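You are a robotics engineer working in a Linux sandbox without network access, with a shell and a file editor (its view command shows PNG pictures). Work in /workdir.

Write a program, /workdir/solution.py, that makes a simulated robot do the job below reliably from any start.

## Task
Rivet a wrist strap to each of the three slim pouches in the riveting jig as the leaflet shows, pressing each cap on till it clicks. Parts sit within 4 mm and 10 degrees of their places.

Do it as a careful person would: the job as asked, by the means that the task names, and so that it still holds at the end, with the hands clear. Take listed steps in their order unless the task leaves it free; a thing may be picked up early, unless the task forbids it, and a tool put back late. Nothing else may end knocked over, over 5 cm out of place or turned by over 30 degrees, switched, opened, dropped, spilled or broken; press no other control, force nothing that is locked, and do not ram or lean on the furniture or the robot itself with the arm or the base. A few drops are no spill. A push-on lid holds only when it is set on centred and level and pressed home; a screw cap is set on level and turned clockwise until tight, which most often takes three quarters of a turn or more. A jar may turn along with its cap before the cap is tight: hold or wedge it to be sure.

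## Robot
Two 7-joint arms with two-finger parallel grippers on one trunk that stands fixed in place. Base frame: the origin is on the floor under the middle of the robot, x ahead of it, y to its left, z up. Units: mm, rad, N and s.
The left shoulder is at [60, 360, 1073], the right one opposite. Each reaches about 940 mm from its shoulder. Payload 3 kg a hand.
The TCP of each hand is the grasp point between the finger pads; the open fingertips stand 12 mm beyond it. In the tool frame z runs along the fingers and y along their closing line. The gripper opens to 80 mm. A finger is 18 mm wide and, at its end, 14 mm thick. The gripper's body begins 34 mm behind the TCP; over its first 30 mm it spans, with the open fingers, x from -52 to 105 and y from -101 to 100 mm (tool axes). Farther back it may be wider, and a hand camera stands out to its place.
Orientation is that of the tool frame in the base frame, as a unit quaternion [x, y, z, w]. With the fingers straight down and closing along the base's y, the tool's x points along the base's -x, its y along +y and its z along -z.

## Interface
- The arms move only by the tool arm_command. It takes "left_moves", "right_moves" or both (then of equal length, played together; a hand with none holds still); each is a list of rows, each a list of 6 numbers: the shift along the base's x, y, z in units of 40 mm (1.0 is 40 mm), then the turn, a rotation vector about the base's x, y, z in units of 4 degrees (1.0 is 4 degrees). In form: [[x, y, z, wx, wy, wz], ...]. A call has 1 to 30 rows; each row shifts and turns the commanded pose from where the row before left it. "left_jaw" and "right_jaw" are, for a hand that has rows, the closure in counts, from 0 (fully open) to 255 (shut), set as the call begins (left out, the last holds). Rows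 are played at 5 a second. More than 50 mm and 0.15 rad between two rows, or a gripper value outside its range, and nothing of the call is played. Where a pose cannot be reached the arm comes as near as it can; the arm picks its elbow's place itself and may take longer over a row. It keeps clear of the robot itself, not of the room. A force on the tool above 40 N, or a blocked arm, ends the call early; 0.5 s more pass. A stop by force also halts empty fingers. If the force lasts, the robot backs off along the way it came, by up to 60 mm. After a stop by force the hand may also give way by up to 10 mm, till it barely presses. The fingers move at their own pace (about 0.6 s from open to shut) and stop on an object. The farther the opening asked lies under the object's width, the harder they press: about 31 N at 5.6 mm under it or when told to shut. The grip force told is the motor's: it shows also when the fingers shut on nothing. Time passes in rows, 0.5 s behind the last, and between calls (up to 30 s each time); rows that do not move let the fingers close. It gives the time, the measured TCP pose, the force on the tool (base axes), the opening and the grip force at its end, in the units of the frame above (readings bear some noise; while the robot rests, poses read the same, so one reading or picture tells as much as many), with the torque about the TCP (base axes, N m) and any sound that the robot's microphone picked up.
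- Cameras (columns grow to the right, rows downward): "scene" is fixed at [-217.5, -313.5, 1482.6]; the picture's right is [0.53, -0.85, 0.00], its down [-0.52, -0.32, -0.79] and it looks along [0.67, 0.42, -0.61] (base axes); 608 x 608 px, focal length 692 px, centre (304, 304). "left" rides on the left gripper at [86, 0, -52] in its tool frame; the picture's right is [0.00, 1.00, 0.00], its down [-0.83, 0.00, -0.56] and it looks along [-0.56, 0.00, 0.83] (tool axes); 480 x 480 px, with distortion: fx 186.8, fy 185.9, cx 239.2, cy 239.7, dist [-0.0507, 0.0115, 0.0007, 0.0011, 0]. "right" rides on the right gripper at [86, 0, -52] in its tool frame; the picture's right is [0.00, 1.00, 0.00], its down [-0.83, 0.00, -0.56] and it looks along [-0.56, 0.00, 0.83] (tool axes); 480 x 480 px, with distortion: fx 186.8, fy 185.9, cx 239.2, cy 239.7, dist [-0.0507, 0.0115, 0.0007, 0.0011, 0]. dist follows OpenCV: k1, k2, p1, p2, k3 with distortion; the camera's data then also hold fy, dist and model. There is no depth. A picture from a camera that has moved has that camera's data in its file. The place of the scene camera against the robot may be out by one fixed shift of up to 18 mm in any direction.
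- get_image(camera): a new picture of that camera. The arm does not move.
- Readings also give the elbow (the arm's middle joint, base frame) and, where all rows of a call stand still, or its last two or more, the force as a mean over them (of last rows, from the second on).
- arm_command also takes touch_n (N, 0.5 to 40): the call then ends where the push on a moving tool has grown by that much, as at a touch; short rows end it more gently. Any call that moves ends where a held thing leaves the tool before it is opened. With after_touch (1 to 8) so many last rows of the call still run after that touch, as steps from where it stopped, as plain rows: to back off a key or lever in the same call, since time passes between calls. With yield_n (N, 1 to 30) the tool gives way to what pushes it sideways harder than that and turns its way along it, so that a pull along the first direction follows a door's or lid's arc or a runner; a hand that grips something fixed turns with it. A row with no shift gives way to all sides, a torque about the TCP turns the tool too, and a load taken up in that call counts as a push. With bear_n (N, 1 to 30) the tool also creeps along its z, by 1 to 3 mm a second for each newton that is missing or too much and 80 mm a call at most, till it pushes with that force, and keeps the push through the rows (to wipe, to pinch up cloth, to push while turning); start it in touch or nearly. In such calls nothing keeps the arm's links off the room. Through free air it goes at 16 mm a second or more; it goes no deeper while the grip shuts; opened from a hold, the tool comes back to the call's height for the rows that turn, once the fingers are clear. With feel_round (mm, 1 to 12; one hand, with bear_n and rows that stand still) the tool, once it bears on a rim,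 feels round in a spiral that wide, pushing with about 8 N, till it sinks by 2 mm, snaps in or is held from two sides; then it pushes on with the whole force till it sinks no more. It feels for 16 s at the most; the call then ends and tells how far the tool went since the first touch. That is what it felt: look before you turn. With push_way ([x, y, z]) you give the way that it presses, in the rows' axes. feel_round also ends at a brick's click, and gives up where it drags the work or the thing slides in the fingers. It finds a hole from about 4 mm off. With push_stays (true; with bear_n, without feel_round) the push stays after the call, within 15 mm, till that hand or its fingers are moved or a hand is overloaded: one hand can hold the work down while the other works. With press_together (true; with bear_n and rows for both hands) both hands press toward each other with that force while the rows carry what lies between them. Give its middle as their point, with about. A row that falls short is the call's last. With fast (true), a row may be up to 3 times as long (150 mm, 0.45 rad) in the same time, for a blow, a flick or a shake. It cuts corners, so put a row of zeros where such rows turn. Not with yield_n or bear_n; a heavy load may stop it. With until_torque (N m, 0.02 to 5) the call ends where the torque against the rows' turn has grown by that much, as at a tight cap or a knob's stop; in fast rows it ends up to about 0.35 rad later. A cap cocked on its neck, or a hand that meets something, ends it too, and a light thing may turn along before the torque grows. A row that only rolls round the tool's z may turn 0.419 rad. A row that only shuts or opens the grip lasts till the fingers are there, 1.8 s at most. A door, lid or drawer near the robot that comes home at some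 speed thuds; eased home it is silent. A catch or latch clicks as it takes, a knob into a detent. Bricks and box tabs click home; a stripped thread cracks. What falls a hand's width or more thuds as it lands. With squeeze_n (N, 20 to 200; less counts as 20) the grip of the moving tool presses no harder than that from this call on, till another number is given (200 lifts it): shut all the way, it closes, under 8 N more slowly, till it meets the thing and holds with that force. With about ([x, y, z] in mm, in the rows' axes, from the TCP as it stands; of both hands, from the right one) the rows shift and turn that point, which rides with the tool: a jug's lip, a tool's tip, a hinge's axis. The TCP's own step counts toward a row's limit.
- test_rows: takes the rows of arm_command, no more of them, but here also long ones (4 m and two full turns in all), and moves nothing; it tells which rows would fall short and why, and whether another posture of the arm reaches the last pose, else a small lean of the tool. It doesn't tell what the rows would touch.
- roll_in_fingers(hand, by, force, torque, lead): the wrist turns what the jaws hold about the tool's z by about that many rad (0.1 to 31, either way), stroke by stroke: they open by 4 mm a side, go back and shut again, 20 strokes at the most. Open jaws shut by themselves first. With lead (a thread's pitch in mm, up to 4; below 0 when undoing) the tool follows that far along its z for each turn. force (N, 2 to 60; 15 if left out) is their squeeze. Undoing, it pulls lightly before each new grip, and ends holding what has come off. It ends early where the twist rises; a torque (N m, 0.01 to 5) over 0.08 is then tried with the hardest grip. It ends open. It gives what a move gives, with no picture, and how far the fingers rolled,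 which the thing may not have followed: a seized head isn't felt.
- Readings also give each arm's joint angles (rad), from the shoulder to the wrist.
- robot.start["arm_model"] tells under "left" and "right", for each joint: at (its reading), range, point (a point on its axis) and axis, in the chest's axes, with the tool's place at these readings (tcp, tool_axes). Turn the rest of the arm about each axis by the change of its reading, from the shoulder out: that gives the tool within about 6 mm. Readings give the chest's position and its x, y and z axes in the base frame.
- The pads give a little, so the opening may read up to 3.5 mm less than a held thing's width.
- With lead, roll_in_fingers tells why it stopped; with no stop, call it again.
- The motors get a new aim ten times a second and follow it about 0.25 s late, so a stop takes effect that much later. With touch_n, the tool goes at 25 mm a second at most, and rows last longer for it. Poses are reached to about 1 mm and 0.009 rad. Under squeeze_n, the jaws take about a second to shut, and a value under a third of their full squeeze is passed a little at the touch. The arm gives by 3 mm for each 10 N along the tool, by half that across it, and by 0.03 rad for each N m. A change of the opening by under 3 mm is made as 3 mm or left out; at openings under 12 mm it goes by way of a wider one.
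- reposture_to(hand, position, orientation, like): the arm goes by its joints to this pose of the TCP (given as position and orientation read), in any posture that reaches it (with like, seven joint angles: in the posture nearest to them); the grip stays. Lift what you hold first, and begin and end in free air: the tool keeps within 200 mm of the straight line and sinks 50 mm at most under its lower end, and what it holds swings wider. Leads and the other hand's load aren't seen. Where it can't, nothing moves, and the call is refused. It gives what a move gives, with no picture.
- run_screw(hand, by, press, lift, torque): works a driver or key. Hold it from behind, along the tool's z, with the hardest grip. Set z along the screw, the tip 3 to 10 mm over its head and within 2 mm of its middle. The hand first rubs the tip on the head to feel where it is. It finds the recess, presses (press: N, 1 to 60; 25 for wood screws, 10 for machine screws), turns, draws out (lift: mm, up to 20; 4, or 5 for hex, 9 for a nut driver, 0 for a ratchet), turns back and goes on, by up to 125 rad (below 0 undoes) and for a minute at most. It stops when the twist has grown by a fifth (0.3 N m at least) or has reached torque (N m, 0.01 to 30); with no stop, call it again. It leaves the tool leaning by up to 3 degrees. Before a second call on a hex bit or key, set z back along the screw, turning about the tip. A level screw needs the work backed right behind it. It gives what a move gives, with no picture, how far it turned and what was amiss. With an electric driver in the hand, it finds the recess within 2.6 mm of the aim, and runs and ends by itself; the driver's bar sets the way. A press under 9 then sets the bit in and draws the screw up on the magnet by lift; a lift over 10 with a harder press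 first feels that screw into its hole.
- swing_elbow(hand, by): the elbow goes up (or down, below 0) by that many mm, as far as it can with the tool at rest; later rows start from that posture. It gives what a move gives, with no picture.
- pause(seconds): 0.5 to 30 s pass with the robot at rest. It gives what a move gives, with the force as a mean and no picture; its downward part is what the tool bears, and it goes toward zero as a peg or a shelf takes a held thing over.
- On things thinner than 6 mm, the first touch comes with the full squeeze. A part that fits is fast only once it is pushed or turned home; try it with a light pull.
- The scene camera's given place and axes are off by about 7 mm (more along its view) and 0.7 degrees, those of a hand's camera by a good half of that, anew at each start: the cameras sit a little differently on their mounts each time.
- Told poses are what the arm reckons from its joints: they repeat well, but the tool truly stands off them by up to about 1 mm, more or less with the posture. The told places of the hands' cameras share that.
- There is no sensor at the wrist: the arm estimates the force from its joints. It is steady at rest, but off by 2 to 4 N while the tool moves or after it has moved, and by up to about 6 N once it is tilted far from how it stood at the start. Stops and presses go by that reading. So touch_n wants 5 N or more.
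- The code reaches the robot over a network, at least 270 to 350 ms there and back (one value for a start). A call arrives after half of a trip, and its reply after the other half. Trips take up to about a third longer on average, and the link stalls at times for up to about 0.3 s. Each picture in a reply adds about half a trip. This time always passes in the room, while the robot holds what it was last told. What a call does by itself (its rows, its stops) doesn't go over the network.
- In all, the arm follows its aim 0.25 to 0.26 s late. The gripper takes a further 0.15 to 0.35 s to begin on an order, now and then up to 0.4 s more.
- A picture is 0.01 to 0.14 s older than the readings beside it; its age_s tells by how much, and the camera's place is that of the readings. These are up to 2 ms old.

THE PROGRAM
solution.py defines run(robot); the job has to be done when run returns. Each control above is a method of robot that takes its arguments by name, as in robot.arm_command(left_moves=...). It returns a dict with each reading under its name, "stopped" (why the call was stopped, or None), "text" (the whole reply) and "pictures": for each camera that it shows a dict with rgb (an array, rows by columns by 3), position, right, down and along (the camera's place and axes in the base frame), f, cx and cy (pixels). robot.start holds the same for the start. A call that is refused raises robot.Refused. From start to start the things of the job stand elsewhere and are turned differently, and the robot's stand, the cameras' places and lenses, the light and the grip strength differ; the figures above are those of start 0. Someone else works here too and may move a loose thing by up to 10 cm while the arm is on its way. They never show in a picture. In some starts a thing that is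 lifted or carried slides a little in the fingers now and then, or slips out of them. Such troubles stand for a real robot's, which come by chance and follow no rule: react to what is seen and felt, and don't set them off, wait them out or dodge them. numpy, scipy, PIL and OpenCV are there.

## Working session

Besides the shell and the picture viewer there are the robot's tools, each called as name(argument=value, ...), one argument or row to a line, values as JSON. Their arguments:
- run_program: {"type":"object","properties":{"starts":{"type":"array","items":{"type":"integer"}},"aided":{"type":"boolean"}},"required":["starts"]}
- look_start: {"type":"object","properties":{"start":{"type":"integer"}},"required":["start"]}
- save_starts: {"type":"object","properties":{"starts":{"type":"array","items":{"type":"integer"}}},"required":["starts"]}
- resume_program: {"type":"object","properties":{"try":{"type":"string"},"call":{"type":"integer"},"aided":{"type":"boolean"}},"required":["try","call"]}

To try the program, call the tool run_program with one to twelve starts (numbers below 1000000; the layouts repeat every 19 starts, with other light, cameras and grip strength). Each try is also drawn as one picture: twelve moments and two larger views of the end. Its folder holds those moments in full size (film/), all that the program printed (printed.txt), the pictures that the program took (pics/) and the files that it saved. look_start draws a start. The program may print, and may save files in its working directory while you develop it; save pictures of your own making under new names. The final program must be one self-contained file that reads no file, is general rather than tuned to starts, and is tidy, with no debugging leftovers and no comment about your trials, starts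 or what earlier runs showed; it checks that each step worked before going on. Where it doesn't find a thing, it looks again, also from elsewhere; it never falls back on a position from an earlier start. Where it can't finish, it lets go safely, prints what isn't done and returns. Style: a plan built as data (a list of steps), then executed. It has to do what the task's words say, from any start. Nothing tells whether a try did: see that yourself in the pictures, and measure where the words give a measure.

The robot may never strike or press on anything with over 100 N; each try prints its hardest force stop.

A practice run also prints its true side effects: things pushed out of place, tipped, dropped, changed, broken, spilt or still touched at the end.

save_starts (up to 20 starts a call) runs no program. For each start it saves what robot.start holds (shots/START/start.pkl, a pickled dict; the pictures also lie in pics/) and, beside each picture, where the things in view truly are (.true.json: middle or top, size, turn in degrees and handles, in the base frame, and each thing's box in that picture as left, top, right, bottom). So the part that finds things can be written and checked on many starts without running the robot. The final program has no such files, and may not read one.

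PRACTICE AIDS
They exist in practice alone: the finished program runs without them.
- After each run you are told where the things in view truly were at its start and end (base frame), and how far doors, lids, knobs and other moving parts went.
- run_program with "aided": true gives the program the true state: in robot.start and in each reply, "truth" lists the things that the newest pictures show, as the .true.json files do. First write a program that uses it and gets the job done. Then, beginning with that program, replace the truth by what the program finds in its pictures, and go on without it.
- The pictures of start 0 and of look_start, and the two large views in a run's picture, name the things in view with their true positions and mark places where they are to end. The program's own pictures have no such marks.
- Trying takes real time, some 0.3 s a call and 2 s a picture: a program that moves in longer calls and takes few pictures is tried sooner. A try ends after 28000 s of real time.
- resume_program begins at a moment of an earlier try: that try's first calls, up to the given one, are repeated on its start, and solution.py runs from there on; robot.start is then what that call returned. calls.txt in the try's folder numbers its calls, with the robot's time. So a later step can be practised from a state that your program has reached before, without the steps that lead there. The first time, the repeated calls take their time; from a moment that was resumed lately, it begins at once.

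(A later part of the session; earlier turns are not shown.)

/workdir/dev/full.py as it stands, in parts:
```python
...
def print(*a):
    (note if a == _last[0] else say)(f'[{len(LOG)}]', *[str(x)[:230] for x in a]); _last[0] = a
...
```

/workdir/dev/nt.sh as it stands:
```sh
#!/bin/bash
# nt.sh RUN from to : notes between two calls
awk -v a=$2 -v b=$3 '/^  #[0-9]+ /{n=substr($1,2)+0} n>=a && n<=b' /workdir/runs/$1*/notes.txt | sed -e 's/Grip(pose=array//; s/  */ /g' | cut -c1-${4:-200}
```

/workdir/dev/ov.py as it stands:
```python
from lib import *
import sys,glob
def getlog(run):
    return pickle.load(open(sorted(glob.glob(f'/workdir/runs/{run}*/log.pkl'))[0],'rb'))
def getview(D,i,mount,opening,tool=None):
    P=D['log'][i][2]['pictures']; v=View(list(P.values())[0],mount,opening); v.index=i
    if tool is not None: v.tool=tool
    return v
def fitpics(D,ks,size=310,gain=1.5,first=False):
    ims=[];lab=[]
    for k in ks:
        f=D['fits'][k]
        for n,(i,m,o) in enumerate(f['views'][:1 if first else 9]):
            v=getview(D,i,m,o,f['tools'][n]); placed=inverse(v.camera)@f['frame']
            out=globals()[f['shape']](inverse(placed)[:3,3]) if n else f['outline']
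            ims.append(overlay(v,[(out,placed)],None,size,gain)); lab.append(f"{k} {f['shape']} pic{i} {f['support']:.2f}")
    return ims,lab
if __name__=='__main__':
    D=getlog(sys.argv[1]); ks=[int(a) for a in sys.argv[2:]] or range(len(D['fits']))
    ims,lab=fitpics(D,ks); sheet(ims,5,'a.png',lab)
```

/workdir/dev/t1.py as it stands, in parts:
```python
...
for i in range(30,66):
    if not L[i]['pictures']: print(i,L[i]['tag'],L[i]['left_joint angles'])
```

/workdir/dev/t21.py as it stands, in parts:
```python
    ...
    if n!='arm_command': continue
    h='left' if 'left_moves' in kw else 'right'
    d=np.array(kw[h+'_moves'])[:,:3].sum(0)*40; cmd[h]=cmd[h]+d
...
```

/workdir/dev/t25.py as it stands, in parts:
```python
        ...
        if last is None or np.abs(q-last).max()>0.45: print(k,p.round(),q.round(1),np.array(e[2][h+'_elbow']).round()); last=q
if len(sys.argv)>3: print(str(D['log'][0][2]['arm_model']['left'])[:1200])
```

run_program(
  starts=[1,2,3,4,5,6],
  aided=true,
)

```text
start 1: the program ran to its end; ended at 174 s after 88 calls; force stops 1, the hardest at 191 N; side effects: none; picture: runs/030_start1/film.png
truly, at the start (base frame, mm): rivet post middle [650.0, -149.0, 747.0], turned -57.0 degrees; slim pouch middle [415.0, 443.0, 751.0], turned 172.0 degrees; short strap tab middle [406.0, -29.0, 763.0], turned -180.0 degrees; rivet post middle [314.0, 167.0, 747.0], turned 14.0 degrees; slim pouch middle [513.0, 532.0, 751.0], turned -179.0 degrees; short strap tab middle [406.0, -79.0, 763.0], turned -180.0 degrees; rivet post middle [488.0, -233.0, 747.0], turned 4.0 degrees; slim pouch middle [399.0, 722.0, 751.0], turned -176.0 degrees; short strap tab middle [406.0, -129.0, 763.0], turned -180.0 degrees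; rivet cap middle [524.0, -29.0, 763.0], turned -90.0 degrees; rivet cap middle [524.0, -79.0, 763.0], turned -90.0 degrees; rivet cap middle [524.0, -129.0, 763.0], turned -90.0 degrees; strap leaflet middle [634.0, 215.0, 888.0], turned -90.0 degrees; riveting jig middle [465.0, 215.0, 754.0], turned -90.0 degrees; rivet board middle [462.0, -79.0, 751.0], turned -90.0 degrees; short wrist strap middle [316.0, -129.0, 751.0]
truly, at the end (base frame, mm): rivet post middle [650.0, -149.0, 747.0], turned -57.0 degrees; slim pouch middle [477.0, 648.0, 751.0], turned 45.0 degrees; short strap tab middle [406.0, -29.0, 763.0], turned -180.0 degrees; rivet post middle [314.0, 167.0, 747.0], turned 14.0 degrees; slim pouch middle [475.0, 380.0, 759.0], turned -46.0 degrees; short strap tab middle [406.0, -79.0, 763.0], turned -180.0 degrees; rivet post middle [488.0, -233.0, 747.0], turned 4.0 degrees; slim pouch middle [399.0, 722.0, 751.0], turned -176.0 degrees; short strap tab middle [406.0, -129.0, 763.0], turned -180.0 degrees; rivet cap middle [524.0, -29.0, 763.0], turned -90.0 degrees; rivet cap middle [524.0, -79.0, 763.0], turned -90.0 degrees; rivet cap middle [524.0, -129.0, 763.0], turned -90.0 degrees; riveting jig middle [465.0, 215.0, 754.0], turned -90.0 degrees; strap leaflet middle [634.0, 215.0, 888.0], turned -90.0 degrees
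, 751.0], -176.0, 0)]
[53] cycle 1 fetched True known [('loose', 0, False), ('held', 0, False), ('loose', 180, False)]
[59] thrown 90 [([477.0, 648.0, 751.0], 45.0, 180), ([401.0, 483.0, 852.0], 166.0, 12), ([399.0, 722.0, 751.0], -176.0, 0)]
[82] cycle 2 fetched True known [('loose', 0, False), ('loose', 180, False), ('held', 0, False)]
[88] thrown 104 [([477.0, 648.0, 751.0], 45.0, 180), ([475.0, 380.0, 759.0], -46.0, 9), ([399.0, 722.0, 751.0], -176.0, 0)]
Traceback (most recent call last):
  File "solution.py", line 2042, in dev_run
    body(rec)
    ~~~~^^^^^
  File "solution.py", line 2078, in body
    hand = job.fetch('pouch', 2); break
  File "solution.py", line 1793, in fetch
    self.recover()
    ~~~~~~~~~~~~^^
  File "solution.py", line 1828, in recover
    self.search(part.kind, footprint(part)[:3, 3])
    ~~~~~~~~~~~^^^^^^^^^^^^^^^^^^^^^^^^^^^^^^^^^^^
  File "solution.py", line 1682, in search
    self.scan(name, np.r_[last[:2], self.room.table] + around(name))
    ~~~~~~~~~^^^^^^^^^^^^^^^^^^^^^^^^^^^^^^^^^^^^^^^^^^^^^^^^^^^^^^^
  File "solution.py", line 1668, in scan
    views = self.look_over(places)
  File "solution.py", line 1594, in look_over
    views += self.glance(hand, pose, OPEN)
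             ~~~~~~~~~~~^^^^^^^^^^^^^^^^^^
  File "solution.py", line 1581, in glance
    self.travel(hand, pose, opening)
    ~~~~~~~~~~~^^^^^^^^^^^^^^^^^^^^^
  File "solution.py", line 1531, in travel
    return self.follow(hand, self.room.route(hand, goal, max(hand.opening, opening or 0), hand.load, hand.part), opening)
           ~~~~~~~~~~~^^^^^^^^^^^^^^^^^^^^^^^^^^^^^^^^^^^^^^^^^^^^^^^^^^^^^^^^^^^^^^^^^^^^^^^^^^^^^^^^^^^^^^^^^^^^^^^^^^^
  File "solution.py", line 1519, in follow
    hand.go(list(run)[-1][1], opening=opening, **options)
    ~~~~~~~^^^^^^^^^^^^^^^^^^^^^^^^^^^^^^^^^^^^^^^^^^^^^^
  File "solution.py", line 652, in go
    stopped = self.move(*poses, **options)
  File "solution.py", line 638, in move
    stopped = self.send([row for row, _, _ in chunk], opening, **options)
  File "solution.py", line 619, in send
    self.reply = self.robot.arm_command(**options)
                 ~~~~~~~~~~~~~~~~~~~~~~^^^^^^^^^^^
  File "solution.py", line 2015, in call
    rep = getattr(self._r, name)(**kw)
Refused: row 1 steps farther than a row can; nothing moved

start 2: the program ran to its end; ended at 263 s after 128 calls; force stops 0; side effects: none; picture: runs/030_start2/film.png
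truly, at the start (base frame, mm): rivet post middle [442.0, -161.0, 744.0], turned -148.0 degrees; slim pouch middle [590.0, 348.0, 751.0], turned -163.0 degrees; short strap tab middle [353.0, -239.0, 763.0], turned -165.0 degrees; rivet post middle [594.0, -279.0, 747.0], turned 172.0 degrees; slim pouch middle [369.0, 343.0, 751.0], turned -6.0 degrees; short strap tab middle [366.0, -287.0, 763.0], turned -165.0 degrees; rivet post middle [326.0, -212.0, 756.0], turned -74.0 degrees; slim pouch middle [431.0, 510.0, 751.0], turned 172.0 degrees; short strap tab middle [380.0, -336.0, 763.0], turned -165.0 degrees; rivet cap middle [467.0, -208.0, 763.0], turned -75.0 degrees; rivet cap middle [480.0, -256.0, 763.0], turned -75.0 degrees; rivet cap middle [494.0, -304.0, 763.0], turned -75.0 degrees; strap leaflet middle [635.0, 65.0, 888.0], turned -90.0 degrees; rivet board middle [421.0, -272.0, 751.0], turned -75.0 degrees; riveting jig middle [465.0, 65.0, 754.0], turned -90.0 degrees; short wrist strap middle [293.0, -359.0, 751.0]
truly, at the end (base frame, mm): rivet post middle [442.0, -161.0, 744.0], turned -148.0 degrees; slim pouch middle [590.0, 348.0, 751.0], turned -163.0 degrees; short strap tab middle [353.0, -239.0, 763.0], turned -165.0 degrees; rivet post middle [594.0, -279.0, 747.0], turned 172.0 degrees; slim pouch middle [383.0, 257.0, 751.0], turned -160.0 degrees; short strap tab middle [366.0, -287.0, 763.0], turned -165.0 degrees; rivet post middle [326.0, -212.0, 756.0], turned -74.0 degrees; slim pouch middle [422.0, 378.0, 751.0], turned -150.0 degrees; short strap tab middle [380.0, -336.0, 763.0], turned -165.0 degrees; rivet cap middle [467.0, -208.0, 763.0], turned -75.0 degrees; rivet cap middle [480.0, -256.0, 763.0], turned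 -75.0 degrees; rivet cap middle [494.0, -304.0, 763.0], turned -75.0 degrees; short wrist strap middle [293.0, -359.0, 751.0]; short wrist strap middle [280.0, -311.0, 751.0]; rivet board middle [421.0, -272.0, 751.0], turned -75.0 degrees; short wrist strap middle [267.0, -263.0, 750.0]
[32] cycle 0 fetched True known [('loose', 0, False), ('held', 0, False), ('loose', 0, False)]
[38] thrown -90 [([590.0, 348.0, 751.0], -163.0, 0), ([423.0, 354.0, 859.0], 180.0, 9), ([431.0, 510.0, 751.0], 172.0, 0)]
[63] cycle 1 fetched True known [('loose', 0, False), ('loose', 0, False), ('held', 0, False)]
[69] thrown -104 [([590.0, 348.0, 751.0], -163.0, 0), ([383.0, 257.0, 751.0], -160.0, 180), ([431.0, 510.0, 751.0], 172.0, 0)]
[88] cycle 2 fetched True known [('held', 0, False), ('loose', 0, False), ('loose', 179, False)]
[94] thrown -90 [([590.0, 348.0, 751.0], -163.0, 0), ([383.0, 257.0, 751.0], -160.0, 180), ([425.0, 298.0, 859.0], -176.0, 3)]
[120] cycle 3 fetched True known [('loose', 0, False), ('loose', 179, False), ('held', 0, False)]

start 3: the program ran to its end; ended at 279 s after 136 calls; force stops 0; side effects: none; picture: runs/030_start3/film.png
truly, at the start (base frame, mm): rivet post middle [623.0, -243.0, 747.0], turned 28.0 degrees; slim pouch middle [389.0, 336.0, 751.0], turned 169.0 degrees; short strap tab middle [434.0, -140.0, 763.0], turned -180.0 degrees; rivet post middle [277.0, -197.0, 747.0], turned -164.0 degrees; slim pouch middle [536.0, 443.0, 751.0], turned 165.0 degrees; short strap tab middle [434.0, -190.0, 763.0], turned -180.0 degrees; rivet post middle [482.0, -65.0, 747.0], turned -164.0 degrees; slim pouch middle [449.0, 597.0, 751.0], turned -164.0 degrees; short strap tab middle [434.0, -240.0, 763.0], turned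 -180.0 degrees; rivet cap middle [552.0, -140.0, 763.0], turned -90.0 degrees; rivet cap middle [552.0, -190.0, 763.0], turned -90.0 degrees; rivet cap middle [552.0, -240.0, 763.0], turned -90.0 degrees; strap leaflet middle [634.0, 115.0, 888.0], turned -90.0 degrees; riveting jig middle [465.0, 115.0, 754.0], turned -90.0 degrees; rivet board middle [490.0, -190.0, 751.0], turned -90.0 degrees; short wrist strap middle [344.0, -140.0, 751.0]
truly, at the end (base frame, mm): rivet post middle [623.0, -243.0, 747.0], turned 28.0 degrees; slim pouch middle [382.0, 423.0, 751.0], turned 165.0 degrees; short strap tab middle [434.0, -140.0, 763.0], turned -180.0 degrees; rivet post middle [277.0, -197.0, 747.0], turned -164.0 degrees; slim pouch middle [536.0, 507.0, 751.0], turned 46.0 degrees; short strap tab middle [434.0, -190.0, 763.0], turned -180.0 degrees; rivet post middle [482.0, -65.0, 747.0], turned -164.0 degrees; slim pouch middle [449.0, 597.0, 751.0], turned -164.0 degrees; short strap tab middle [434.0, -240.0, 763.0], turned -180.0 degrees; rivet cap middle [552.0, -140.0, 763.0], turned -90.0 degrees; rivet cap middle [552.0, -190.0, 763.0], turned -90.0 degrees; rivet cap middle [552.0, -240.0, 763.0], turned -90.0 degrees; short wrist strap middle [344.0, -240.0, 751.0]; short wrist strap middle [344.0, -190.0, 751.0]
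[33] cycle 0 fetched True known [('held', 0, False), ('loose', 0, False), ('loose', 0, False)]
[39] thrown 90 [([392.0, 396.0, 854.0], 156.0, 8), ([536.0, 443.0, 751.0], 165.0, 0), ([449.0, 597.0, 751.0], -164.0, 0)]
[66] cycle 1 fetched True known [('loose', 0, False), ('loose', 0, False), ('held', 0, False)]
[72] thrown 90 [([354.0, 419.0, 751.0], 160.0, 0), ([536.0, 443.0, 751.0], 165.0, 0), ([449.0, 597.0, 751.0], -164.0, 0)]
[87] cycle 2 fetched True known [('loose', 0, False), ('held', 0, False), ('loose', 0, False)]
[93] thrown 84 [([354.0, 419.0, 751.0], 160.0, 0), ([512.0, 530.0, 768.0], 46.0, 90), ([449.0, 597.0, 751.0], -164.0, 0)]
[128] cycle 3 fetched True known [('loose', 0, False), ('held', 0, False), ('loose', 179, False)]

start 4: the program ran to its end; ended at 256 s after 132 calls; force stops 0; side effects: none; picture: runs/030_start4/film.png
truly, at the start (base frame, mm): rivet post middle [381.0, -365.0, 747.0], turned 15.0 degrees; slim pouch middle [427.0, 288.0, 751.0], turned 172.0 degrees; short strap tab middle [375.0, -200.0, 763.0], turned -175.0 degrees; rivet post middle [443.0, -122.0, 747.0], turned -104.0 degrees; slim pouch middle [589.0, 402.0, 751.0], turned 171.0 degrees; short strap tab middle [379.0, -250.0, 763.0], turned -175.0 degrees; rivet post middle [543.0, -179.0, 744.0], turned 109.0 degrees; slim pouch middle [354.0, 504.0, 751.0], turned 176.0 degrees; short strap tab middle [384.0, -300.0, 763.0], turned -175.0 degrees; rivet cap middle [493.0, -189.0, 763.0], turned -85.0 degrees; rivet cap middle [497.0, -239.0, 763.0], turned -85.0 degrees; rivet cap middle [502.0, -289.0, 763.0], turned -85.0 degrees; strap leaflet middle [635.0, 65.0, 888.0], turned -90.0 degrees; riveting jig middle [465.0, 65.0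, 754.0], turned -90.0 degrees; short wrist strap middle [295.0, -308.0, 751.0]; rivet board middle [435.0, -245.0, 751.0], turned -85.0 degrees
truly, at the end (base frame, mm): rivet post middle [381.0, -365.0, 747.0], turned 15.0 degrees; slim pouch middle [453.0, 301.0, 751.0], turned -103.0 degrees; short strap tab middle [375.0, -200.0, 763.0], turned -175.0 degrees; rivet post middle [443.0, -122.0, 747.0], turned -104.0 degrees; slim pouch middle [352.0, 340.0, 751.0], turned 165.0 degrees; short strap tab middle [379.0, -250.0, 763.0], turned -175.0 degrees; rivet post middle [543.0, -179.0, 744.0], turned 109.0 degrees; slim pouch middle [362.0, 495.0, 751.0], turned -180.0 degrees; short strap tab middle [384.0, -300.0, 763.0], turned -175.0 degrees; rivet cap middle [493.0, -189.0, 763.0], turned -85.0 degrees; rivet cap middle [497.0, -239.0, 763.0], turned -85.0 degrees; rivet cap middle [502.0, -289.0, 763.0], turned -85.0 degrees; short wrist strap middle [295.0, -308.0, 751.0]; short wrist strap middle [290.0, -258.0, 751.0]; rivet board middle [435.0, -245.0, 751.0], turned -85.0 degrees; short wrist strap middle [286.0, -208.0, 751.0]
[34] cycle 0 fetched True known [('loose', 0, False), ('held', 0, False), ('loose', 0, False)]
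[40] thrown -104 [([475.0, 378.0, 751.0], 68.0, 0), ([598.0, 397.0, 751.0], 156.0, 0), ([354.0, 504.0, 751.0], 176.0, 0)]
[58] trouble a pouch was no longer where it had been
[75] cycle 1 fetched True known [('loose', 0, False), ('loose', 0, False), ('held', 0, False)]
[81] thrown -84 [([478.0, 377.0, 751.0], 72.0, 0), ([353.0, 342.0, 751.0], 166.0, 0), ([354.0, 504.0, 751.0], 176.0, 0)]
[101] cycle 2 fetched True known [('loose', 0, False), ('held', 0, False), ('loose', 0, False)]
[107] thrown -104 [([453.0, 301.0, 751.0], -103.0, 180), ([352.0, 340.0, 751.0], 165.0, 0), ([354.0, 504.0, 751.0], 176.0, 0)]
[124] cycle 3 fetched True known [('held', 0, False), ('loose', 0, False), ('loose', 179, False)]

start 5: the program ran to its end; ended at 366 s after 186 calls; force stops 1, the hardest at 42 N; side effects: none; picture: runs/030_start5/film.png
truly, at the start (base frame, mm): rivet post middle [565.0, -326.0, 747.0], turned -68.0 degrees; slim pouch middle [482.0, 323.0, 751.0], turned 180.0 degrees; short strap tab middle [415.0, -150.0, 763.0], turned 177.0 degrees; rivet post middle [519.0, -103.0, 744.0], turned -49.0 degrees; slim pouch middle [593.0, 452.0, 751.0], turned -174.0 degrees; short strap tab middle [413.0, -200.0, 763.0], turned 177.0 degrees; rivet post middle [306.0, -24.0, 747.0], turned -64.0 degrees; slim pouch middle [559.0, 586.0, 751.0], turned -74.0 degrees; short strap tab middle [410.0, -250.0, 763.0], turned 177.0 degrees; rivet cap middle [533.0, -155.0, 763.0], turned -93.0 degrees; rivet cap middle [531.0, -205.0, 763.0], turned -93.0 degrees; rivet cap middle [529.0, -255.0, 763.0], turned -93.0 degrees; strap leaflet middle [634.0, 115.0, 888.0], turned -90.0 degrees; riveting jig middle [465.0, 115.0, 754.0], turned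 -90.0 degrees; rivet board middle [469.0, -202.0, 751.0], turned -93.0 degrees; short wrist strap middle [321.0, -246.0, 751.0]
truly, at the end (base frame, mm): rivet post middle [565.0, -326.0, 747.0], turned -68.0 degrees; slim pouch middle [424.0, 444.0, 751.0], turned 164.0 degrees; short strap tab middle [415.0, -150.0, 763.0], turned 177.0 degrees; rivet post middle [519.0, -103.0, 744.0], turned -49.0 degrees; slim pouch middle [464.0, 564.0, 751.0], turned 124.0 degrees; short strap tab middle [413.0, -200.0, 763.0], turned 177.0 degrees; rivet post middle [306.0, -24.0, 747.0], turned -64.0 degrees; slim pouch middle [319.0, 359.0, 751.0], turned 176.0 degrees; short strap tab middle [410.0, -250.0, 763.0], turned 177.0 degrees; rivet cap middle [533.0, -155.0, 763.0], turned -93.0 degrees; rivet cap middle [531.0, -205.0, 763.0], turned -93.0 degrees; rivet cap middle [529.0, -255.0, 763.0], turned -93.0 degrees; short wrist strap middle [321.0, -246.0, 751.0]; short wrist strap middle [323.0, -196.0, 751.0]
[33] cycle 0 fetched True known [('loose', 0, False), ('held', 0, False), ('loose', 0, False)]
[39] thrown 90 [([357.0, 465.0, 751.0], -179.0, 180), ([593.0, 452.0, 751.0], -174.0, 0), ([559.0, 586.0, 751.0], -74.0, 0)]
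[58] cycle 1 fetched True known [('loose', 0, False), ('held', 0, False), ('loose', 179, False)]
[64] thrown 84 [([353.0, 467.0, 751.0], -178.0, 180), ([464.0, 564.0, 751.0], 124.0, 180), ([559.0, 586.0, 751.0], -74.0, 0)]
[81] cycle 2 fetched True known [('held', 0, False), ('loose', 179, False), ('loose', 179, False)]
[87] thrown -104 [([353.0, 468.0, 751.0], -178.0, 180), ([464.0, 564.0, 751.0], 124.0, 180), ([387.0, 371.0, 814.0], -169.0, 101)]
[143] trouble a pouch was no longer where it had been
[178] cycle 3 fetched True known [('loose', 179, False), ('held', 0, False), ('loose', 180, False)]

start 6: the program ran to its end; ended at 549 s after 270 calls; force stops 0; side effects: riv pouch2 is still touched; picture: runs/030_start6/film.png
truly, at the start (base frame, mm): rivet post middle [709.0, -77.0, 747.0], turned 76.0 degrees; slim pouch middle [453.0, 379.0, 751.0], turned -167.0 degrees; short strap tab middle [484.0, -90.0, 763.0], turned -180.0 degrees; rivet post middle [506.0, -267.0, 747.0], turned 166.0 degrees; slim pouch middle [447.0, 494.0, 751.0], turned -170.0 degrees; short strap tab middle [484.0, -140.0, 763.0], turned -180.0 degrees; rivet post middle [550.0, -261.0, 747.0], turned 176.0 degrees; slim pouch middle [435.0, 617.0, 751.0], turned -27.0 degrees; short strap tab middle [484.0, -190.0, 763.0], turned -180.0 degrees; rivet cap middle [602.0, -90.0, 763.0], turned -90.0 degrees; rivet cap middle [602.0, -140.0, 763.0], turned -90.0 degrees; rivet cap middle [602.0, -190.0, 763.0], turned -90.0 degrees; strap leaflet middle [684.0, 165.0, 888.0], turned -90.0 degrees; riveting jig middle [515.0, 165.0, 754.0], turned -90.0 degrees; rivet board middle [540.0, -140.0, 751.0], turned -90.0 degrees; short wrist strap middle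 [394.0, -190.0, 751.0]
truly, at the end (base frame, mm): rivet post middle [709.0, -77.0, 747.0], turned 76.0 degrees; slim pouch middle [441.0, 570.0, 751.0], turned 161.0 degrees; short strap tab middle [484.0, -90.0, 763.0], turned -180.0 degrees; rivet post middle [506.0, -267.0, 747.0], turned 166.0 degrees; slim pouch middle [484.0, 483.0, 751.0], turned -165.0 degrees; short strap tab middle [484.0, -140.0, 763.0], turned -180.0 degrees; rivet post middle [550.0, -261.0, 747.0], turned 176.0 degrees; slim pouch middle [299.0, 559.0, 961.0], turned 180.0 degrees; short strap tab middle [484.0, -190.0, 763.0], turned -180.0 degrees; rivet cap middle [602.0, -90.0, 763.0], turned -90.0 degrees; rivet cap middle [602.0, -140.0, 763.0], turned -90.0 degrees; rivet cap middle [602.0, -190.0, 763.0], turned -90.0 degrees; short wrist strap middle [394.0, -190.0, 751.0]
[32] cycle 0 fetched True known [('loose', 0, False), ('loose', 0, False), ('held', 0, False)]
[38] thrown 84 [([428.0, 577.0, 759.0], 160.0, 148), ([447.0, 494.0, 751.0], -175.0, 0), ([434.0, 622.0, 751.0], -21.0, 0)]
[133] cycle 1 fetched True known [('held', 0, False), ('loose', 0, False)]
[139] thrown 90 [([427.0, 576.0, 751.0], 166.0, 180), ([452.0, 561.0, 773.0], -165.0, 0), ([436.0, 634.0, 751.0], -14.0, 0)]
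[176] trouble the fingers met something beside the pouch
[179] trouble the fingers met something beside the pouch
[220] cycle 2 fetched True known [('loose', 0, False), ('held', 0, False), ('loose', 0, True)]
[226] thrown 104 [([441.0, 570.0, 751.0], 161.0, 180), ([485.0, 482.0, 751.0], -168.0, 0), ([513.0, 418.0, 751.0], -175.0, 180)]
[265] trouble the left arm did not arrive (out of reach)
[267] trouble the left arm did not arrive (out of reach)
[269] trouble the left arm did not arrive (out of reach)
[269] cycle 3 fetched False known [('loose', 0, False), ('loose', 0, True), ('held', 179, False), ('loose', 180, False)]
```

```bash
cd /workdir; dev/nt.sh 030_start1 82 90 260; echo; dev/nt.sh 030_start6 226 272 220 | grep -v ' fit'
```

```text
 #82 t=162.1 l [391.1, 450.0, 864.6] F [0.5, 0.2, -0.7] w 45.6 
 #83 t=165.7 l [391.3, 449.7, 867.4] F [-1.0, 1.0, 0.2] w 45.6 stopped in row 13 (left hand): the force on the tool passed its limit at 191 N (the readings are from after the stop); the commanded pose is now the m 
 #84 t=167.8 l [392.1, 449.8, 866.1] F [-2.1, 0.8, 0.4] w 79.6 {'left_jaw': 0} 
 #85 t=171.3 l [390.9, 449.9, 866.7] F [-1.5, 0.7, 0.9] w 39.5 {'left_jaw': 128} 
 #86 t=173.1 l [392.0, 450.3, 866.6] F [-1.2, 1.0, -0.2] w 0.0 {'left_jaw': 255} 
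[88] thrown 104 [([477.0, 648.0, 751.0], 45.0, 180), ([475.0, 380.0, 759.0], -46.0, 9), ([399.0, 722.0, 751.0], -176.0, 0)]
Traceback (most recent call last):
 File "solution.py", line 2042, in dev_run
 body(rec)
 ~~~~^^^^^
 File "solution.py", line 2078, in body
 hand = job.fetch('pouch', 2); break
 File "solution.py", line 1793, in fetch
 self.recover()
 ~~~~~~~~~~~~^^
 File "solution.py", line 1828, in recover
 self.search(part.kind, footprint(part)[:3, 3])
 ~~~~~~~~~~~^^^^^^^^^^^^^^^^^^^^^^^^^^^^^^^^^^^
 File "solution.py", line 1682, in search
 self.scan(name, np.r_[last[:2], self.room.table] + around(name))
 ~~~~~~~~~^^^^^^^^^^^^^^^^^^^^^^^^^^^^^^^^^^^^^^^^^^^^^^^^^^^^^^^
 File "solution.py", line 1668, in scan
 views = self.look_over(places)
 File "solution.py", line 1594, in look_over
 views += self.glance(hand, pose, OPEN)
 ~~~~~~~~~~~^^^^^^^^^^^^^^^^^^
 File "solution.py", line 1581, in glance
 self.travel(hand, pose, opening)
 ~~~~~~~~~~~^^^^^^^^^^^^^^^^^^^^^
 File "solution.py", line 1531, in travel
 return self.follow(hand, self.room.route(hand, goal, max(hand.opening, opening or 0), hand.load, hand.part), opening)
 ~~~~~~~~~~~^^^^^^^^^^^^^^^^^^^^^^^^^^^^^^^^^^^^^^^^^^^^^^^^^^^^^^^^^^^^^^^^^^^^^^^^^^^^^^^^^^^^^^^^^^^^^^^^^^^
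 File "solution.py", line 1519, in follow
 hand.go(list(run)[-1][1], opening=opening, **options)
 ~~~~~~~^^^^^^^^^^^^^^^^^^^^^^^^^^^^^^^^^^^^^^^^^^^^^^
 File "solution.py", line 652, in go
 stopped = self.move(*poses, **options)
 File "solution.py", line 638, in move
 stopped = self.send([row for row, _, _ in chunk], opening, **options)
 File "solution.py", line 619, in send
 self.reply = self.robot.arm_command(**options)
 ~~~~~~~~~~~~~~~~~~~~~~^^^^^^^^^^^
 File "solution.py", line 2015, in call
 rep = getattr(self._r, name)(**kw)
Refused: row 1 steps farther than a row can; nothing moved


 #226 t=465.8 l [408.2, 522.5, 948.2] F [0.6, -2.3, -1.4] w 80.0 {'left_jaw': 0} 
 #228 t=467.8 l [408.5, 402.3, 947.0] F [0.0, -0.7, -0.7] w 80.0 {'left_jaw': 0} 
 #230 t=469.9 l [509.0, 402.9, 947.7] F [0.2, -1.5, 0.0] w 80.0 {'left_jaw': 0} 
 #232 t=472.2 l [509.2, 521.7, 947.4] F [-1.0, -1.1, 0.2] w 80.0 {'left_jaw': 0} 
 #234 t=475.2 l [524.2, 417.1, 838.1] F [-0.6, -0.6, 0.7] w 29.8 {'left_jaw': 159} 
 #236 t=478.9 l [509.4, 434.2, 837.7] F [1.7, -2.3, 0.5] w 29.8 {'left_jaw': 159} 
examined pouch [508.4 417.56 739.83] -> [449.76 423.64 762.02] 4 179 0.8481941391192298
 #238 t=483.9 l [454.8, 566.7, 837.7] F [0.0, -2.8, 0.3] w 29.8 {'left_jaw': 159} 
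 #240 t=487.7 l [439.5, 583.9, 838.0] F [-0.2, -2.7, -0.5] w 29.8 {'left_jaw': 159} 
examined pouch [438.96 567.82 739.83] -> [385.53 600.69 761.55] -20 180 0.8489928762575145
grip pouch [449.76 423.64 762.02] left ([565.11, 421.84, 753.5 , 4.46, 0. ]), opening=68, width=46.5, grade=2)
 #242 t=492.8 l [564.4, 422.0, 791.2] F [-1.6, -1.5, -0.5] w 68.0 {'left_jaw': 38} 
 #244 t=496.1 l [565.0, 421.3, 753.1] F [0.1, -1.2, 1.7] w 68.0 {'touch_n': 8} 
 #245 t=498.7 l [564.9, 421.4, 753.0] F [-0.1, -0.8, 1.4] w 45.6 {'left_jaw': 128} 
 #246 t=500.2 l [565.0, 421.3, 793.6] F [0.2, -1.5, -1.4] w 45.6 
 #247 t=502.8 l [485.4, 395.5, 794.5] F [1.4, -1.9, -1.3] w 45.6 
 #248 t=503.9 l [486.3, 394.5, 779.2] F [0.8, -2.3, 0.0] w 45.6 
 #249 t=508.9 l [486.4, 394.3, 752.9] F [0.7, -1.2, 0.6] w 45.6 {'touch_n': 6} stopped in row 21 (left hand): the force on the tool changed by as much as was asked; the commanded pose now lies on the row's line, as far a
 #250 t=510.7 l [486.5, 394.2, 752.9] F [0.9, -1.4, 0.4] w 69.6 {'left_jaw': 32} 
 #251 t=512.4 l [486.3, 393.9, 777.6] F [0.7, -1.6, -0.7] w 69.6 
 #252 t=513.9 l [451.8, 381.6, 837.8] F [-0.3, -1.0, 0.1] w 30.4 {'left_jaw': 159} 
 #254 t=517.7 l [434.9, 398.8, 837.6] F [0.6, -2.8, 0.1] w 30.4 {'left_jaw': 159} 
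examined pouch [435.8 381.74 739.83] -> [372.08 374.86 761.68] 15 179 0.8804545454545454
grip pouch [372.08 374.86 761.68] left ([479.22, 392.06, 757.26, 14.84, 45. ]), opening=68, width=46.5, grade=1)
 #256 t=522.5 l [479.3, 392.1, 793.7] F [1.9, -3.3, 0.4] w 68.4 {'left_jaw': 38} 
 #258 t=525.8 l [479.8, 391.4, 756.7] F [2.2, -3.3, 0.3] w 68.4 {'touch_n': 8} 
 #259 t=528.4 l [480.0, 391.8, 757.5] F [2.0, -3.4, -0.1] w 45.8 {'left_jaw': 128} 
 #260 t=529.6 l [479.3, 392.0, 796.3] F [1.6, -2.3, -0.9] w 45.8 
 #261 t=531.0 l [479.6, 391.8, 816.8] F [2.4, -4.1, -2.1] w 45.8 
 #262 t=536.1 l [486.1, 375.2, 899.2] F [-0.4, 1.6, 0.2] w 45.8 
 #263 t=537.6 l [485.9, 375.7, 899.1] F [-0.3, 1.7, 0.3] w 45.8 
 #264 t=538.6 l [485.9, 375.7, 899.1] F [-0.3, 1.8, 0.3] w 45.8 
[265] trouble the left arm did not arrive (out of reach)
 #265 t=539.9 l [485.9, 375.7, 899.1] F [-0.3, 1.8, 0.3] w 45.8 
 #266 t=541.4 l [485.9, 375.7, 899.1] F [-0.3, 1.8, 0.3] w 45.8 
[267] trouble the left arm did not arrive (out of reach)
 #267 t=542.6 l [485.9, 375.7, 899.1] F [-0.3, 1.9, 0.3] w 45.8 
 #268 t=544.1 l [485.9, 375.7, 899.1] F [-0.3, 1.9, 0.3] w 45.8 
[269] trouble the left arm did not arrive (out of reach)
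[269] cycle 3 fetched False known [('loose', 0, False), ('loose', 0, True), ('held', 179, False), ('loose', 180, False)]
 #269 t=546.2 l [494.4, 468.0, 950.3] F [-1.0, -1.0, 0.0] w 45.8 
 #270 t=549.1 l [330.6, 559.1, 999.0] F [1.5, -2.0, -1.3] w 45.8 
```

View /workdir/runs/030_start6/film.png

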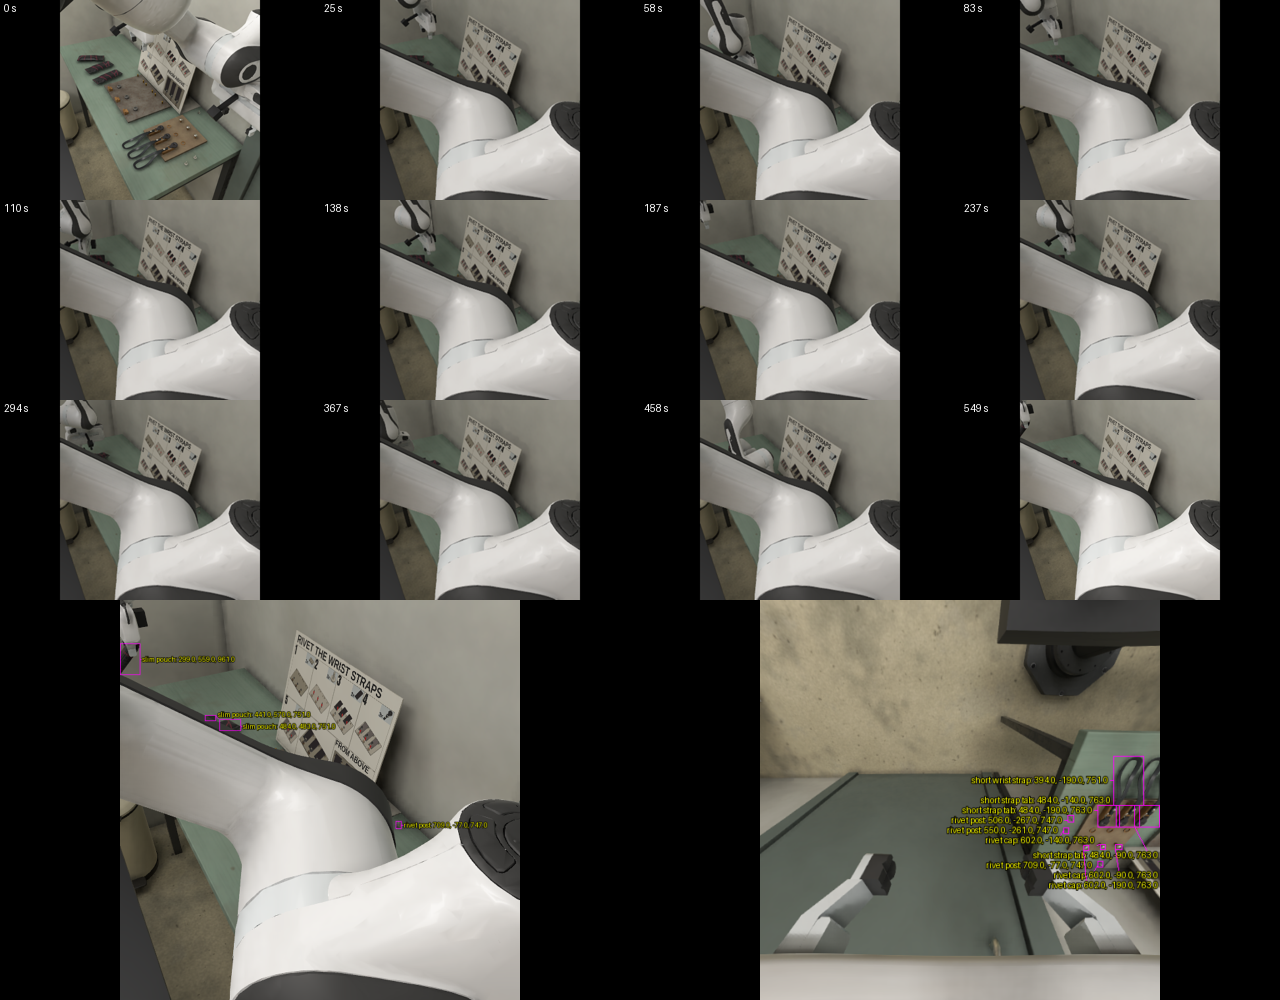

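```bash
cd /workdir/dev; cat > t84.py <<'E'
from ov import *
D=getlog('030_start6')
for i in (261,262,263,265,269):
    n,kw,r=D['log'][i]; print(i,np.array(kw['left_moves']).sum(0).round(1)*[40,40,40,4,4,4],len(kw['left_moves']),r['left_joint angles'],r['left_orientation'],r['left_elbow']); print('   ',r['text'][:400].replace('\n',' | '))
print([ (j['range']) for j in D['log'][0][2]['arm_model']['left']['joints']] if 'joints' in D['log'][0][2]['arm_model']['left'] else D['log'][0][2]['arm_model']['left'])
D=getlog('030_start1')
for i in (82,83,85):
    n,kw,r=D['log'][i]; print(i,r['left_joint angles'],r['left_elbow'],r['text'][:500].replace('\n',' | '))
E
python t84.py; cd ..; dev/nt.sh 030_start5 87 180 200 | grep -v ' fit' | grep -v '^ #.*left_jaw.: \(0\|159\)} $' | head -90
```

```text
261 [ 0.  0. 20.  0.  0.  0.] 1 [-0.766, 0.648, 0.663, 2.054, -0.237, 1.367, 0.353] [-0.117, 0.916, -0.05, -0.379] [270.0, 491.0, 1286.0]
    time_s: 531.0 | left_position: [479.6, 391.8, 816.8] | left_orientation: [-0.117, 0.916, -0.05, -0.379] | left_force: [2.4, -4.1, -2.1] | left_moment: [0.34, 0.36, -0.4] | left_gripper_width: 45.8 | left_grip_force: 34.3 | left_joint angles: [-0.766, 0.648, 0.663, 2.054, -0.237, 1.367, 0.353] | left_elbow: [270.0, 491.0, 1286.0] | right_position: [330.2, -558.4, 1000.3] | right_orientation: [0.0, 1.0, 0.001, 0.0] | rig
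262 [   8.   -16.    92.    14.8 -113.6  -14.8] 16 [-2.023, 1.4, 1.286, 2.861, -2.861, 0.845, 1.412] [-0.01, 0.869, 0.007, 0.494] [-6.9, 678.0, 1104.0]
    time_s: 536.1 | left_position: [486.1, 375.2, 899.2] | left_orientation: [-0.01, 0.869, 0.007, 0.494] | left_force: [-0.4, 1.6, 0.2] | left_moment: [-0.08, -0.05, -0.07] | left_gripper_width: 45.8 | left_grip_force: 34.0 | left_joint angles: [-2.023, 1.4, 1.286, 2.861, -2.861, 0.845, 1.412] | left_elbow: [-6.9, 678.0, 1104.0] | left hand out of reach, approached as far as the arm can: row 15 (row 15: joint 5 at its
263 [0. 0. 0. 0. 0. 0.] 3 [-2.025, 1.398, 1.286, 2.861, -2.859, 0.845, 1.412] [-0.01, 0.87, 0.007, 0.493] [-6.9, 678.0, 1104.0]
    time_s: 537.6 | left_position: [485.9, 375.7, 899.1] | left_orientation: [-0.01, 0.87, 0.007, 0.493] | left_force: [-0.3, 1.7, 0.3] | left_mean force: [-0.3, 1.75, 0.31] | left_moment: [-0.08, -0.04, -0.09] | left_gripper_width: 45.8 | left_grip_force: 34.2 | left_joint angles: [-2.025, 1.398, 1.286, 2.861, -2.859, 0.845, 1.412] | left_elbow: [-6.9, 678.0, 1104.0] | right_position: [330.1, -558.2, 1000.4] | right_orien
265 [ -0.   -0.  -28.   -0.  -10.8  -1.2] 2 [-2.025, 1.398, 1.286, 2.861, -2.859, 0.845, 1.412] [-0.01, 0.87, 0.007, 0.493] [-6.9, 678.0, 1104.0]
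    time_s: 539.9 | left_position: [485.9, 375.7, 899.1] | left_orientation: [-0.01, 0.87, 0.007, 0.493] | left_force: [-0.3, 1.8, 0.3] | left_moment: [-0.1, -0.04, -0.1] | left_gripper_width: 45.8 | left_grip_force: 34.3 | left_joint angles: [-2.025, 1.398, 1.286, 2.861, -2.859, 0.845, 1.412] | left_elbow: [-6.9, 678.0, 1104.0] | left hand out of reach, approached as far as the arm can: row 1 (row 1: joint 5 at its en
269 [ 8.  92.  52.  -0.8 29.6 -0.8] 6 [-2.136, 1.101, 1.649, 2.695, -1.658, 0.759, 0.75] [-0.006, 0.967, 0.0, 0.256] [-20.0, 639.0, 1221.9]
    time_s: 546.2 | left_position: [494.4, 468.0, 950.3] | left_orientation: [-0.006, 0.967, 0.0, 0.256] | left_force: [-1.0, -1.0, 0.0] | left_moment: [0.21, -0.14, 0.02] | left_gripper_width: 45.8 | left_grip_force: 34.4 | left_joint angles: [-2.136, 1.101, 1.649, 2.695, -1.658, 0.759, 0.75] | left_elbow: [-20.0, 639.0, 1221.9] | right_position: [330.0, -558.4, 1000.4] | right_orientation: [0.0, 1.0, 0.0, 0.0] | right_fo
{'at': [0.30927, -0.02025, 0.11432, 2.22931, 0.00227, 0.93358, 0.42115], 'range': [[-2.86234, 2.86234], [-1.72788, 1.72788], [-2.86234, 2.86234], [0.10472, 3.03687], [-2.86234, 2.86234], [-0.57596, 3.12414], [-3.64774, 2.07694]], 'point': [[60.0, 360.0, 0.0], [60.0, 360.0, 0.0], [53.9, 361.9, 315.9], [129.1, 328.1, 317.6], [455.2, 181.5, 155.1], [455.2, 181.5, 155.1], [535.4, 145.5, 48.0]], 'axis': [[0.0, 0.0, -1.0], [0.3043, 0.9526, 0.0], [0.0193, -0.0062, -0.9998], [0.4109, 0.9117, 0.0023], [-0.7327, 0.3288, 0.5958], [0.4097, 0.9122, 0.0005], [0.0007, -0.0009, 1.0]], 'slides': [False, False, False, False, False, False, False], 'tcp': [535.3, 145.6, -52.0], 'tool_axes': [[-1.0, 0.0011, 0.0007], [0.0011, 1.0, 0.0009], [-0.0007, 0.0009, -1.0]]}
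82 [0.267, -0.169, -0.599, 2.899, -0.26, 0.396, -0.394] [86.0, 401.0, 1395.8] time_s: 162.1 | left_position: [391.1, 450.0, 864.6] | left_orientation: [0.154, 0.988, 0.001, -0.002] | left_force: [0.5, 0.2, -0.7] | left_moment: [-0.22, 0.21, 0.1] | left_gripper_width: 45.6 | left_grip_force: 38.1 | left_joint angles: [0.267, -0.169, -0.599, 2.899, -0.26, 0.396, -0.394] | left_elbow: [86.0, 401.0, 1395.8] | right_position: [329.4, -560.0, 999.7] | right_orientation: [-0.001, 1.0, 0.0, 0.0] | right_force: [0.3, -1.3, -0.8] | right_moment: [0.2, 0.11, -0.06] | right_gripper_width: 80.0 | right_grip_forc
83 [0.374, 0.471, 0.031, 2.693, -1.482, 1.695, 1.59] [261.2, 278.0, 1317.0] time_s: 165.7 | left_position: [391.3, 449.7, 867.4] | left_orientation: [0.106, 0.658, 0.736, 0.116] | left_force: [-1.0, 1.0, 0.2] | left_moment: [-0.29, -0.15, -0.45] | left_gripper_width: 45.6 | left_grip_force: 38.9 | left_joint angles: [0.374, 0.471, 0.031, 2.693, -1.482, 1.695, 1.59] | left_elbow: [261.2, 278.0, 1317.0] | right_position: [328.7, -560.0, 999.5] | right_orientation: [-0.001, 1.0, 0.0, -0.001] | right_force: [-1.9, 3.0, -2.3] | right_moment: [-0.25, -0.02, -0.01] | right_gripper_width: 80.0 | right_gri
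85 [0.332, -0.168, -0.665, 2.862, -0.003, 0.483, -0.63] [87.1, 404.0, 1395.1] time_s: 171.3 | left_position: [390.9, 449.9, 866.7] | left_orientation: [0.154, 0.986, -0.061, -0.008] | left_force: [-1.5, 0.7, 0.9] | left_moment: [-0.16, 0.02, 0.05] | left_gripper_width: 39.5 | left_grip_force: 0.0 | left_joint angles: [0.332, -0.168, -0.665, 2.862, -0.003, 0.483, -0.63] | left_elbow: [87.1, 404.0, 1395.1] | right_position: [329.0, -560.3, 999.8] | right_orientation: [-0.001, 1.0, 0.0, 0.0] | right_force: [-1.6, 1.3, -0.7] | right_moment: [-0.03, -0.16, -0.02] | right_gripper_width: 80.0 | right_grip_
 #87 t=173.1 l [330.3, 559.9, 1000.8] F [0.3, -1.7, -0.5] w 0.0 
 #88 t=178.5 r [342.6, 289.2, 949.8] F [1.6, -2.6, -2.0] w 79.9 {'right_jaw': 0} 
 #90 t=183.8 r [328.4, -561.8, 1000.6] F [1.9, -0.7, -2.3] w 79.9 
examined pouch [319.71 364.73 740.11] -> [382.52 361.36 762.11] -172 180 0.48457064843113246
examined pouch [484.42 525.03 740.11] -> [438.56 580.97 739.35] -56 1 0.4340070868441985
sweep [319.73 357.23 740.11] 6.104385651426287 None
 #105 t=207.6 l [330.6, 561.2, 999.7] F [1.1, -0.7, 0.3] w 79.9 
 #106 t=210.0 l [330.5, 561.0, 999.5] F [0.4, -0.9, 0.2] w 79.9 {'hand': 'left', 'like': [-0.64, -0.6, 0.0, 2.8, 0.0, 0.9, -0.64], 'position': [330.6, 561.2, 999.7], 'orientation': [-0.001, 1.0, 0.003
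 #123 t=238.0 l [330.8, 560.9, 999.3] F [-0.9, -1.6, 0.4] w 79.9 
 #124 t=240.9 r [371.5, -127.3, 948.5] F [2.1, -1.3, -1.9] w 79.9 {'right_jaw': 0} 
 #126 t=243.8 r [549.9, -125.1, 949.3] F [2.0, -0.4, -1.2] w 79.9 {'right_jaw': 0} 
 #128 t=247.2 r [372.8, -286.6, 947.0] F [2.1, -2.3, -1.8] w 79.9 {'right_jaw': 0} 
 #130 t=250.2 r [550.3, -286.0, 950.1] F [1.7, -1.0, -2.3] w 79.9 {'right_jaw': 0} 
 #132 t=255.2 r [330.9, -560.9, 999.2] F [0.9, -1.4, -2.2] w 79.9 
examined pouch [319.71 364.73 740.11] -> [369.37 381.63 740.11] -172 0 0.4766767158129118
examined pouch [364.7 369.81 740.11] -> [295.23 349.88 740.11] 8 0 0.4523596758234222
sweep [319.71 364.73 740.11] 6.104385651426287 None
grip pouch [293.82 474.09 761.9 ] left ([402.02, 465.93, 757.49, 1.38, 45. ]), opening=68, width=46.5, grade=1)
 #137 t=263.5 l [402.5, 465.9, 794.8] F [-0.2, -0.5, 1.5] w 68.3 {'left_jaw': 38} 
examined pouch [356.86 464.66 738.97] -> [288.94 476.28 762.25] 2 179 0.8950966882296012
[143] trouble a pouch was no longer where it had been
grip pouch [288.94 476.28 762.25] left ([397.31, 469.44, 758.56, 2.08, 45. ]), opening=68, width=46.5, grade=1)
 #143 t=275.5 l [396.8, 470.0, 794.9] F [-0.5, -0.2, 1.1] w 68.3 {'left_jaw': 38} 
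 #145 t=278.7 l [398.8, 469.3, 758.9] F [0.7, -0.9, 2.2] w 68.3 {'touch_n': 8} 
 #146 t=281.3 l [398.8, 469.4, 758.9] F [0.8, -0.7, 2.0] w 45.9 {'left_jaw': 128} 
 #147 t=282.6 l [398.1, 469.2, 797.1] F [1.4, 0.4, -0.4] w 45.9 
 #148 t=283.8 l [398.1, 469.0, 817.5] F [0.1, -0.4, -0.6] w 45.9 
 #149 t=289.2 l [395.4, 464.5, 907.7] F [-0.2, -1.3, -0.1] w 45.9 
 #150 t=290.4 l [393.9, 464.7, 888.7] F [-1.2, -2.2, -0.6] w 45.9 
 #151 t=291.5 l [394.5, 464.8, 873.0] F [-0.5, -2.6, 0.2] w 45.9 
 #152 t=296.2 l [394.3, 464.8, 847.8] F [-1.3, -2.5, 0.6] w 45.9 {'touch_n': 6} stopped in row 19 (left hand): the force on the tool changed by as much as was asked; the commanded pose now lies on the
 #153 t=298.0 l [394.3, 464.8, 847.8] F [-1.2, -2.7, 0.6] w 70.0 {'left_jaw': 32} 
 #154 t=300.7 l [377.4, 529.3, 872.3] F [-0.4, -3.4, 0.1] w 70.0 
examined pouch [388.71 485.13 740.11] -> [428.67 426.14 753.99] 106 1 0.40387850288109906
examined pouch [417.06 449.91 740.11] -> [445.12 392.77 740.22] 106 1 0.7894227179520823
examined pouch [317.22 362.22 740.11] -> [257.12 374.46 762.11] -4 180 0.7494736842105263
grip pouch [445.12 392.77 740.11] left ([419.6 , 442.71, 755.11, 105.81, 0. ]), opening=68, width=46.5, grade=0)
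 #173 t=335.5 l [421.3, 443.6, 792.0] F [-1.1, -1.8, -0.6] w 68.0 {'left_jaw': 38} 
 #175 t=338.7 l [419.3, 442.7, 755.1] F [0.1, -0.6, 0.9] w 68.0 {'touch_n': 8} 
 #176 t=341.2 l [419.3, 442.7, 755.2] F [0.2, -0.4, 3.9] w 45.9 {'left_jaw': 128} 
 #177 t=342.5 l [418.3, 442.3, 794.6] F [0.6, -1.5, -0.3] w 45.9 
[178] cycle 3 fetched True known [('loose', 179, False), ('held', 0, False), ('loose', 180, False)]
 #178 t=346.8 l [415.5, 445.7, 780.8] F [0.1, -1.0, 1.0] w 45.9 
 #179 t=351.8 l [415.6, 446.2, 755.3] F [0.4, -1.4, 0.3] w 45.9 {'touch_n': 6} stopped in row 21 (left hand): the force on the tool changed by as much as was asked; the commanded pose now lies on the 
 #180 t=353.6 l [415.6, 446.2, 755.3] F [0.5, -1.4, 0.2] w 70.0 {'left_jaw': 32} 
```

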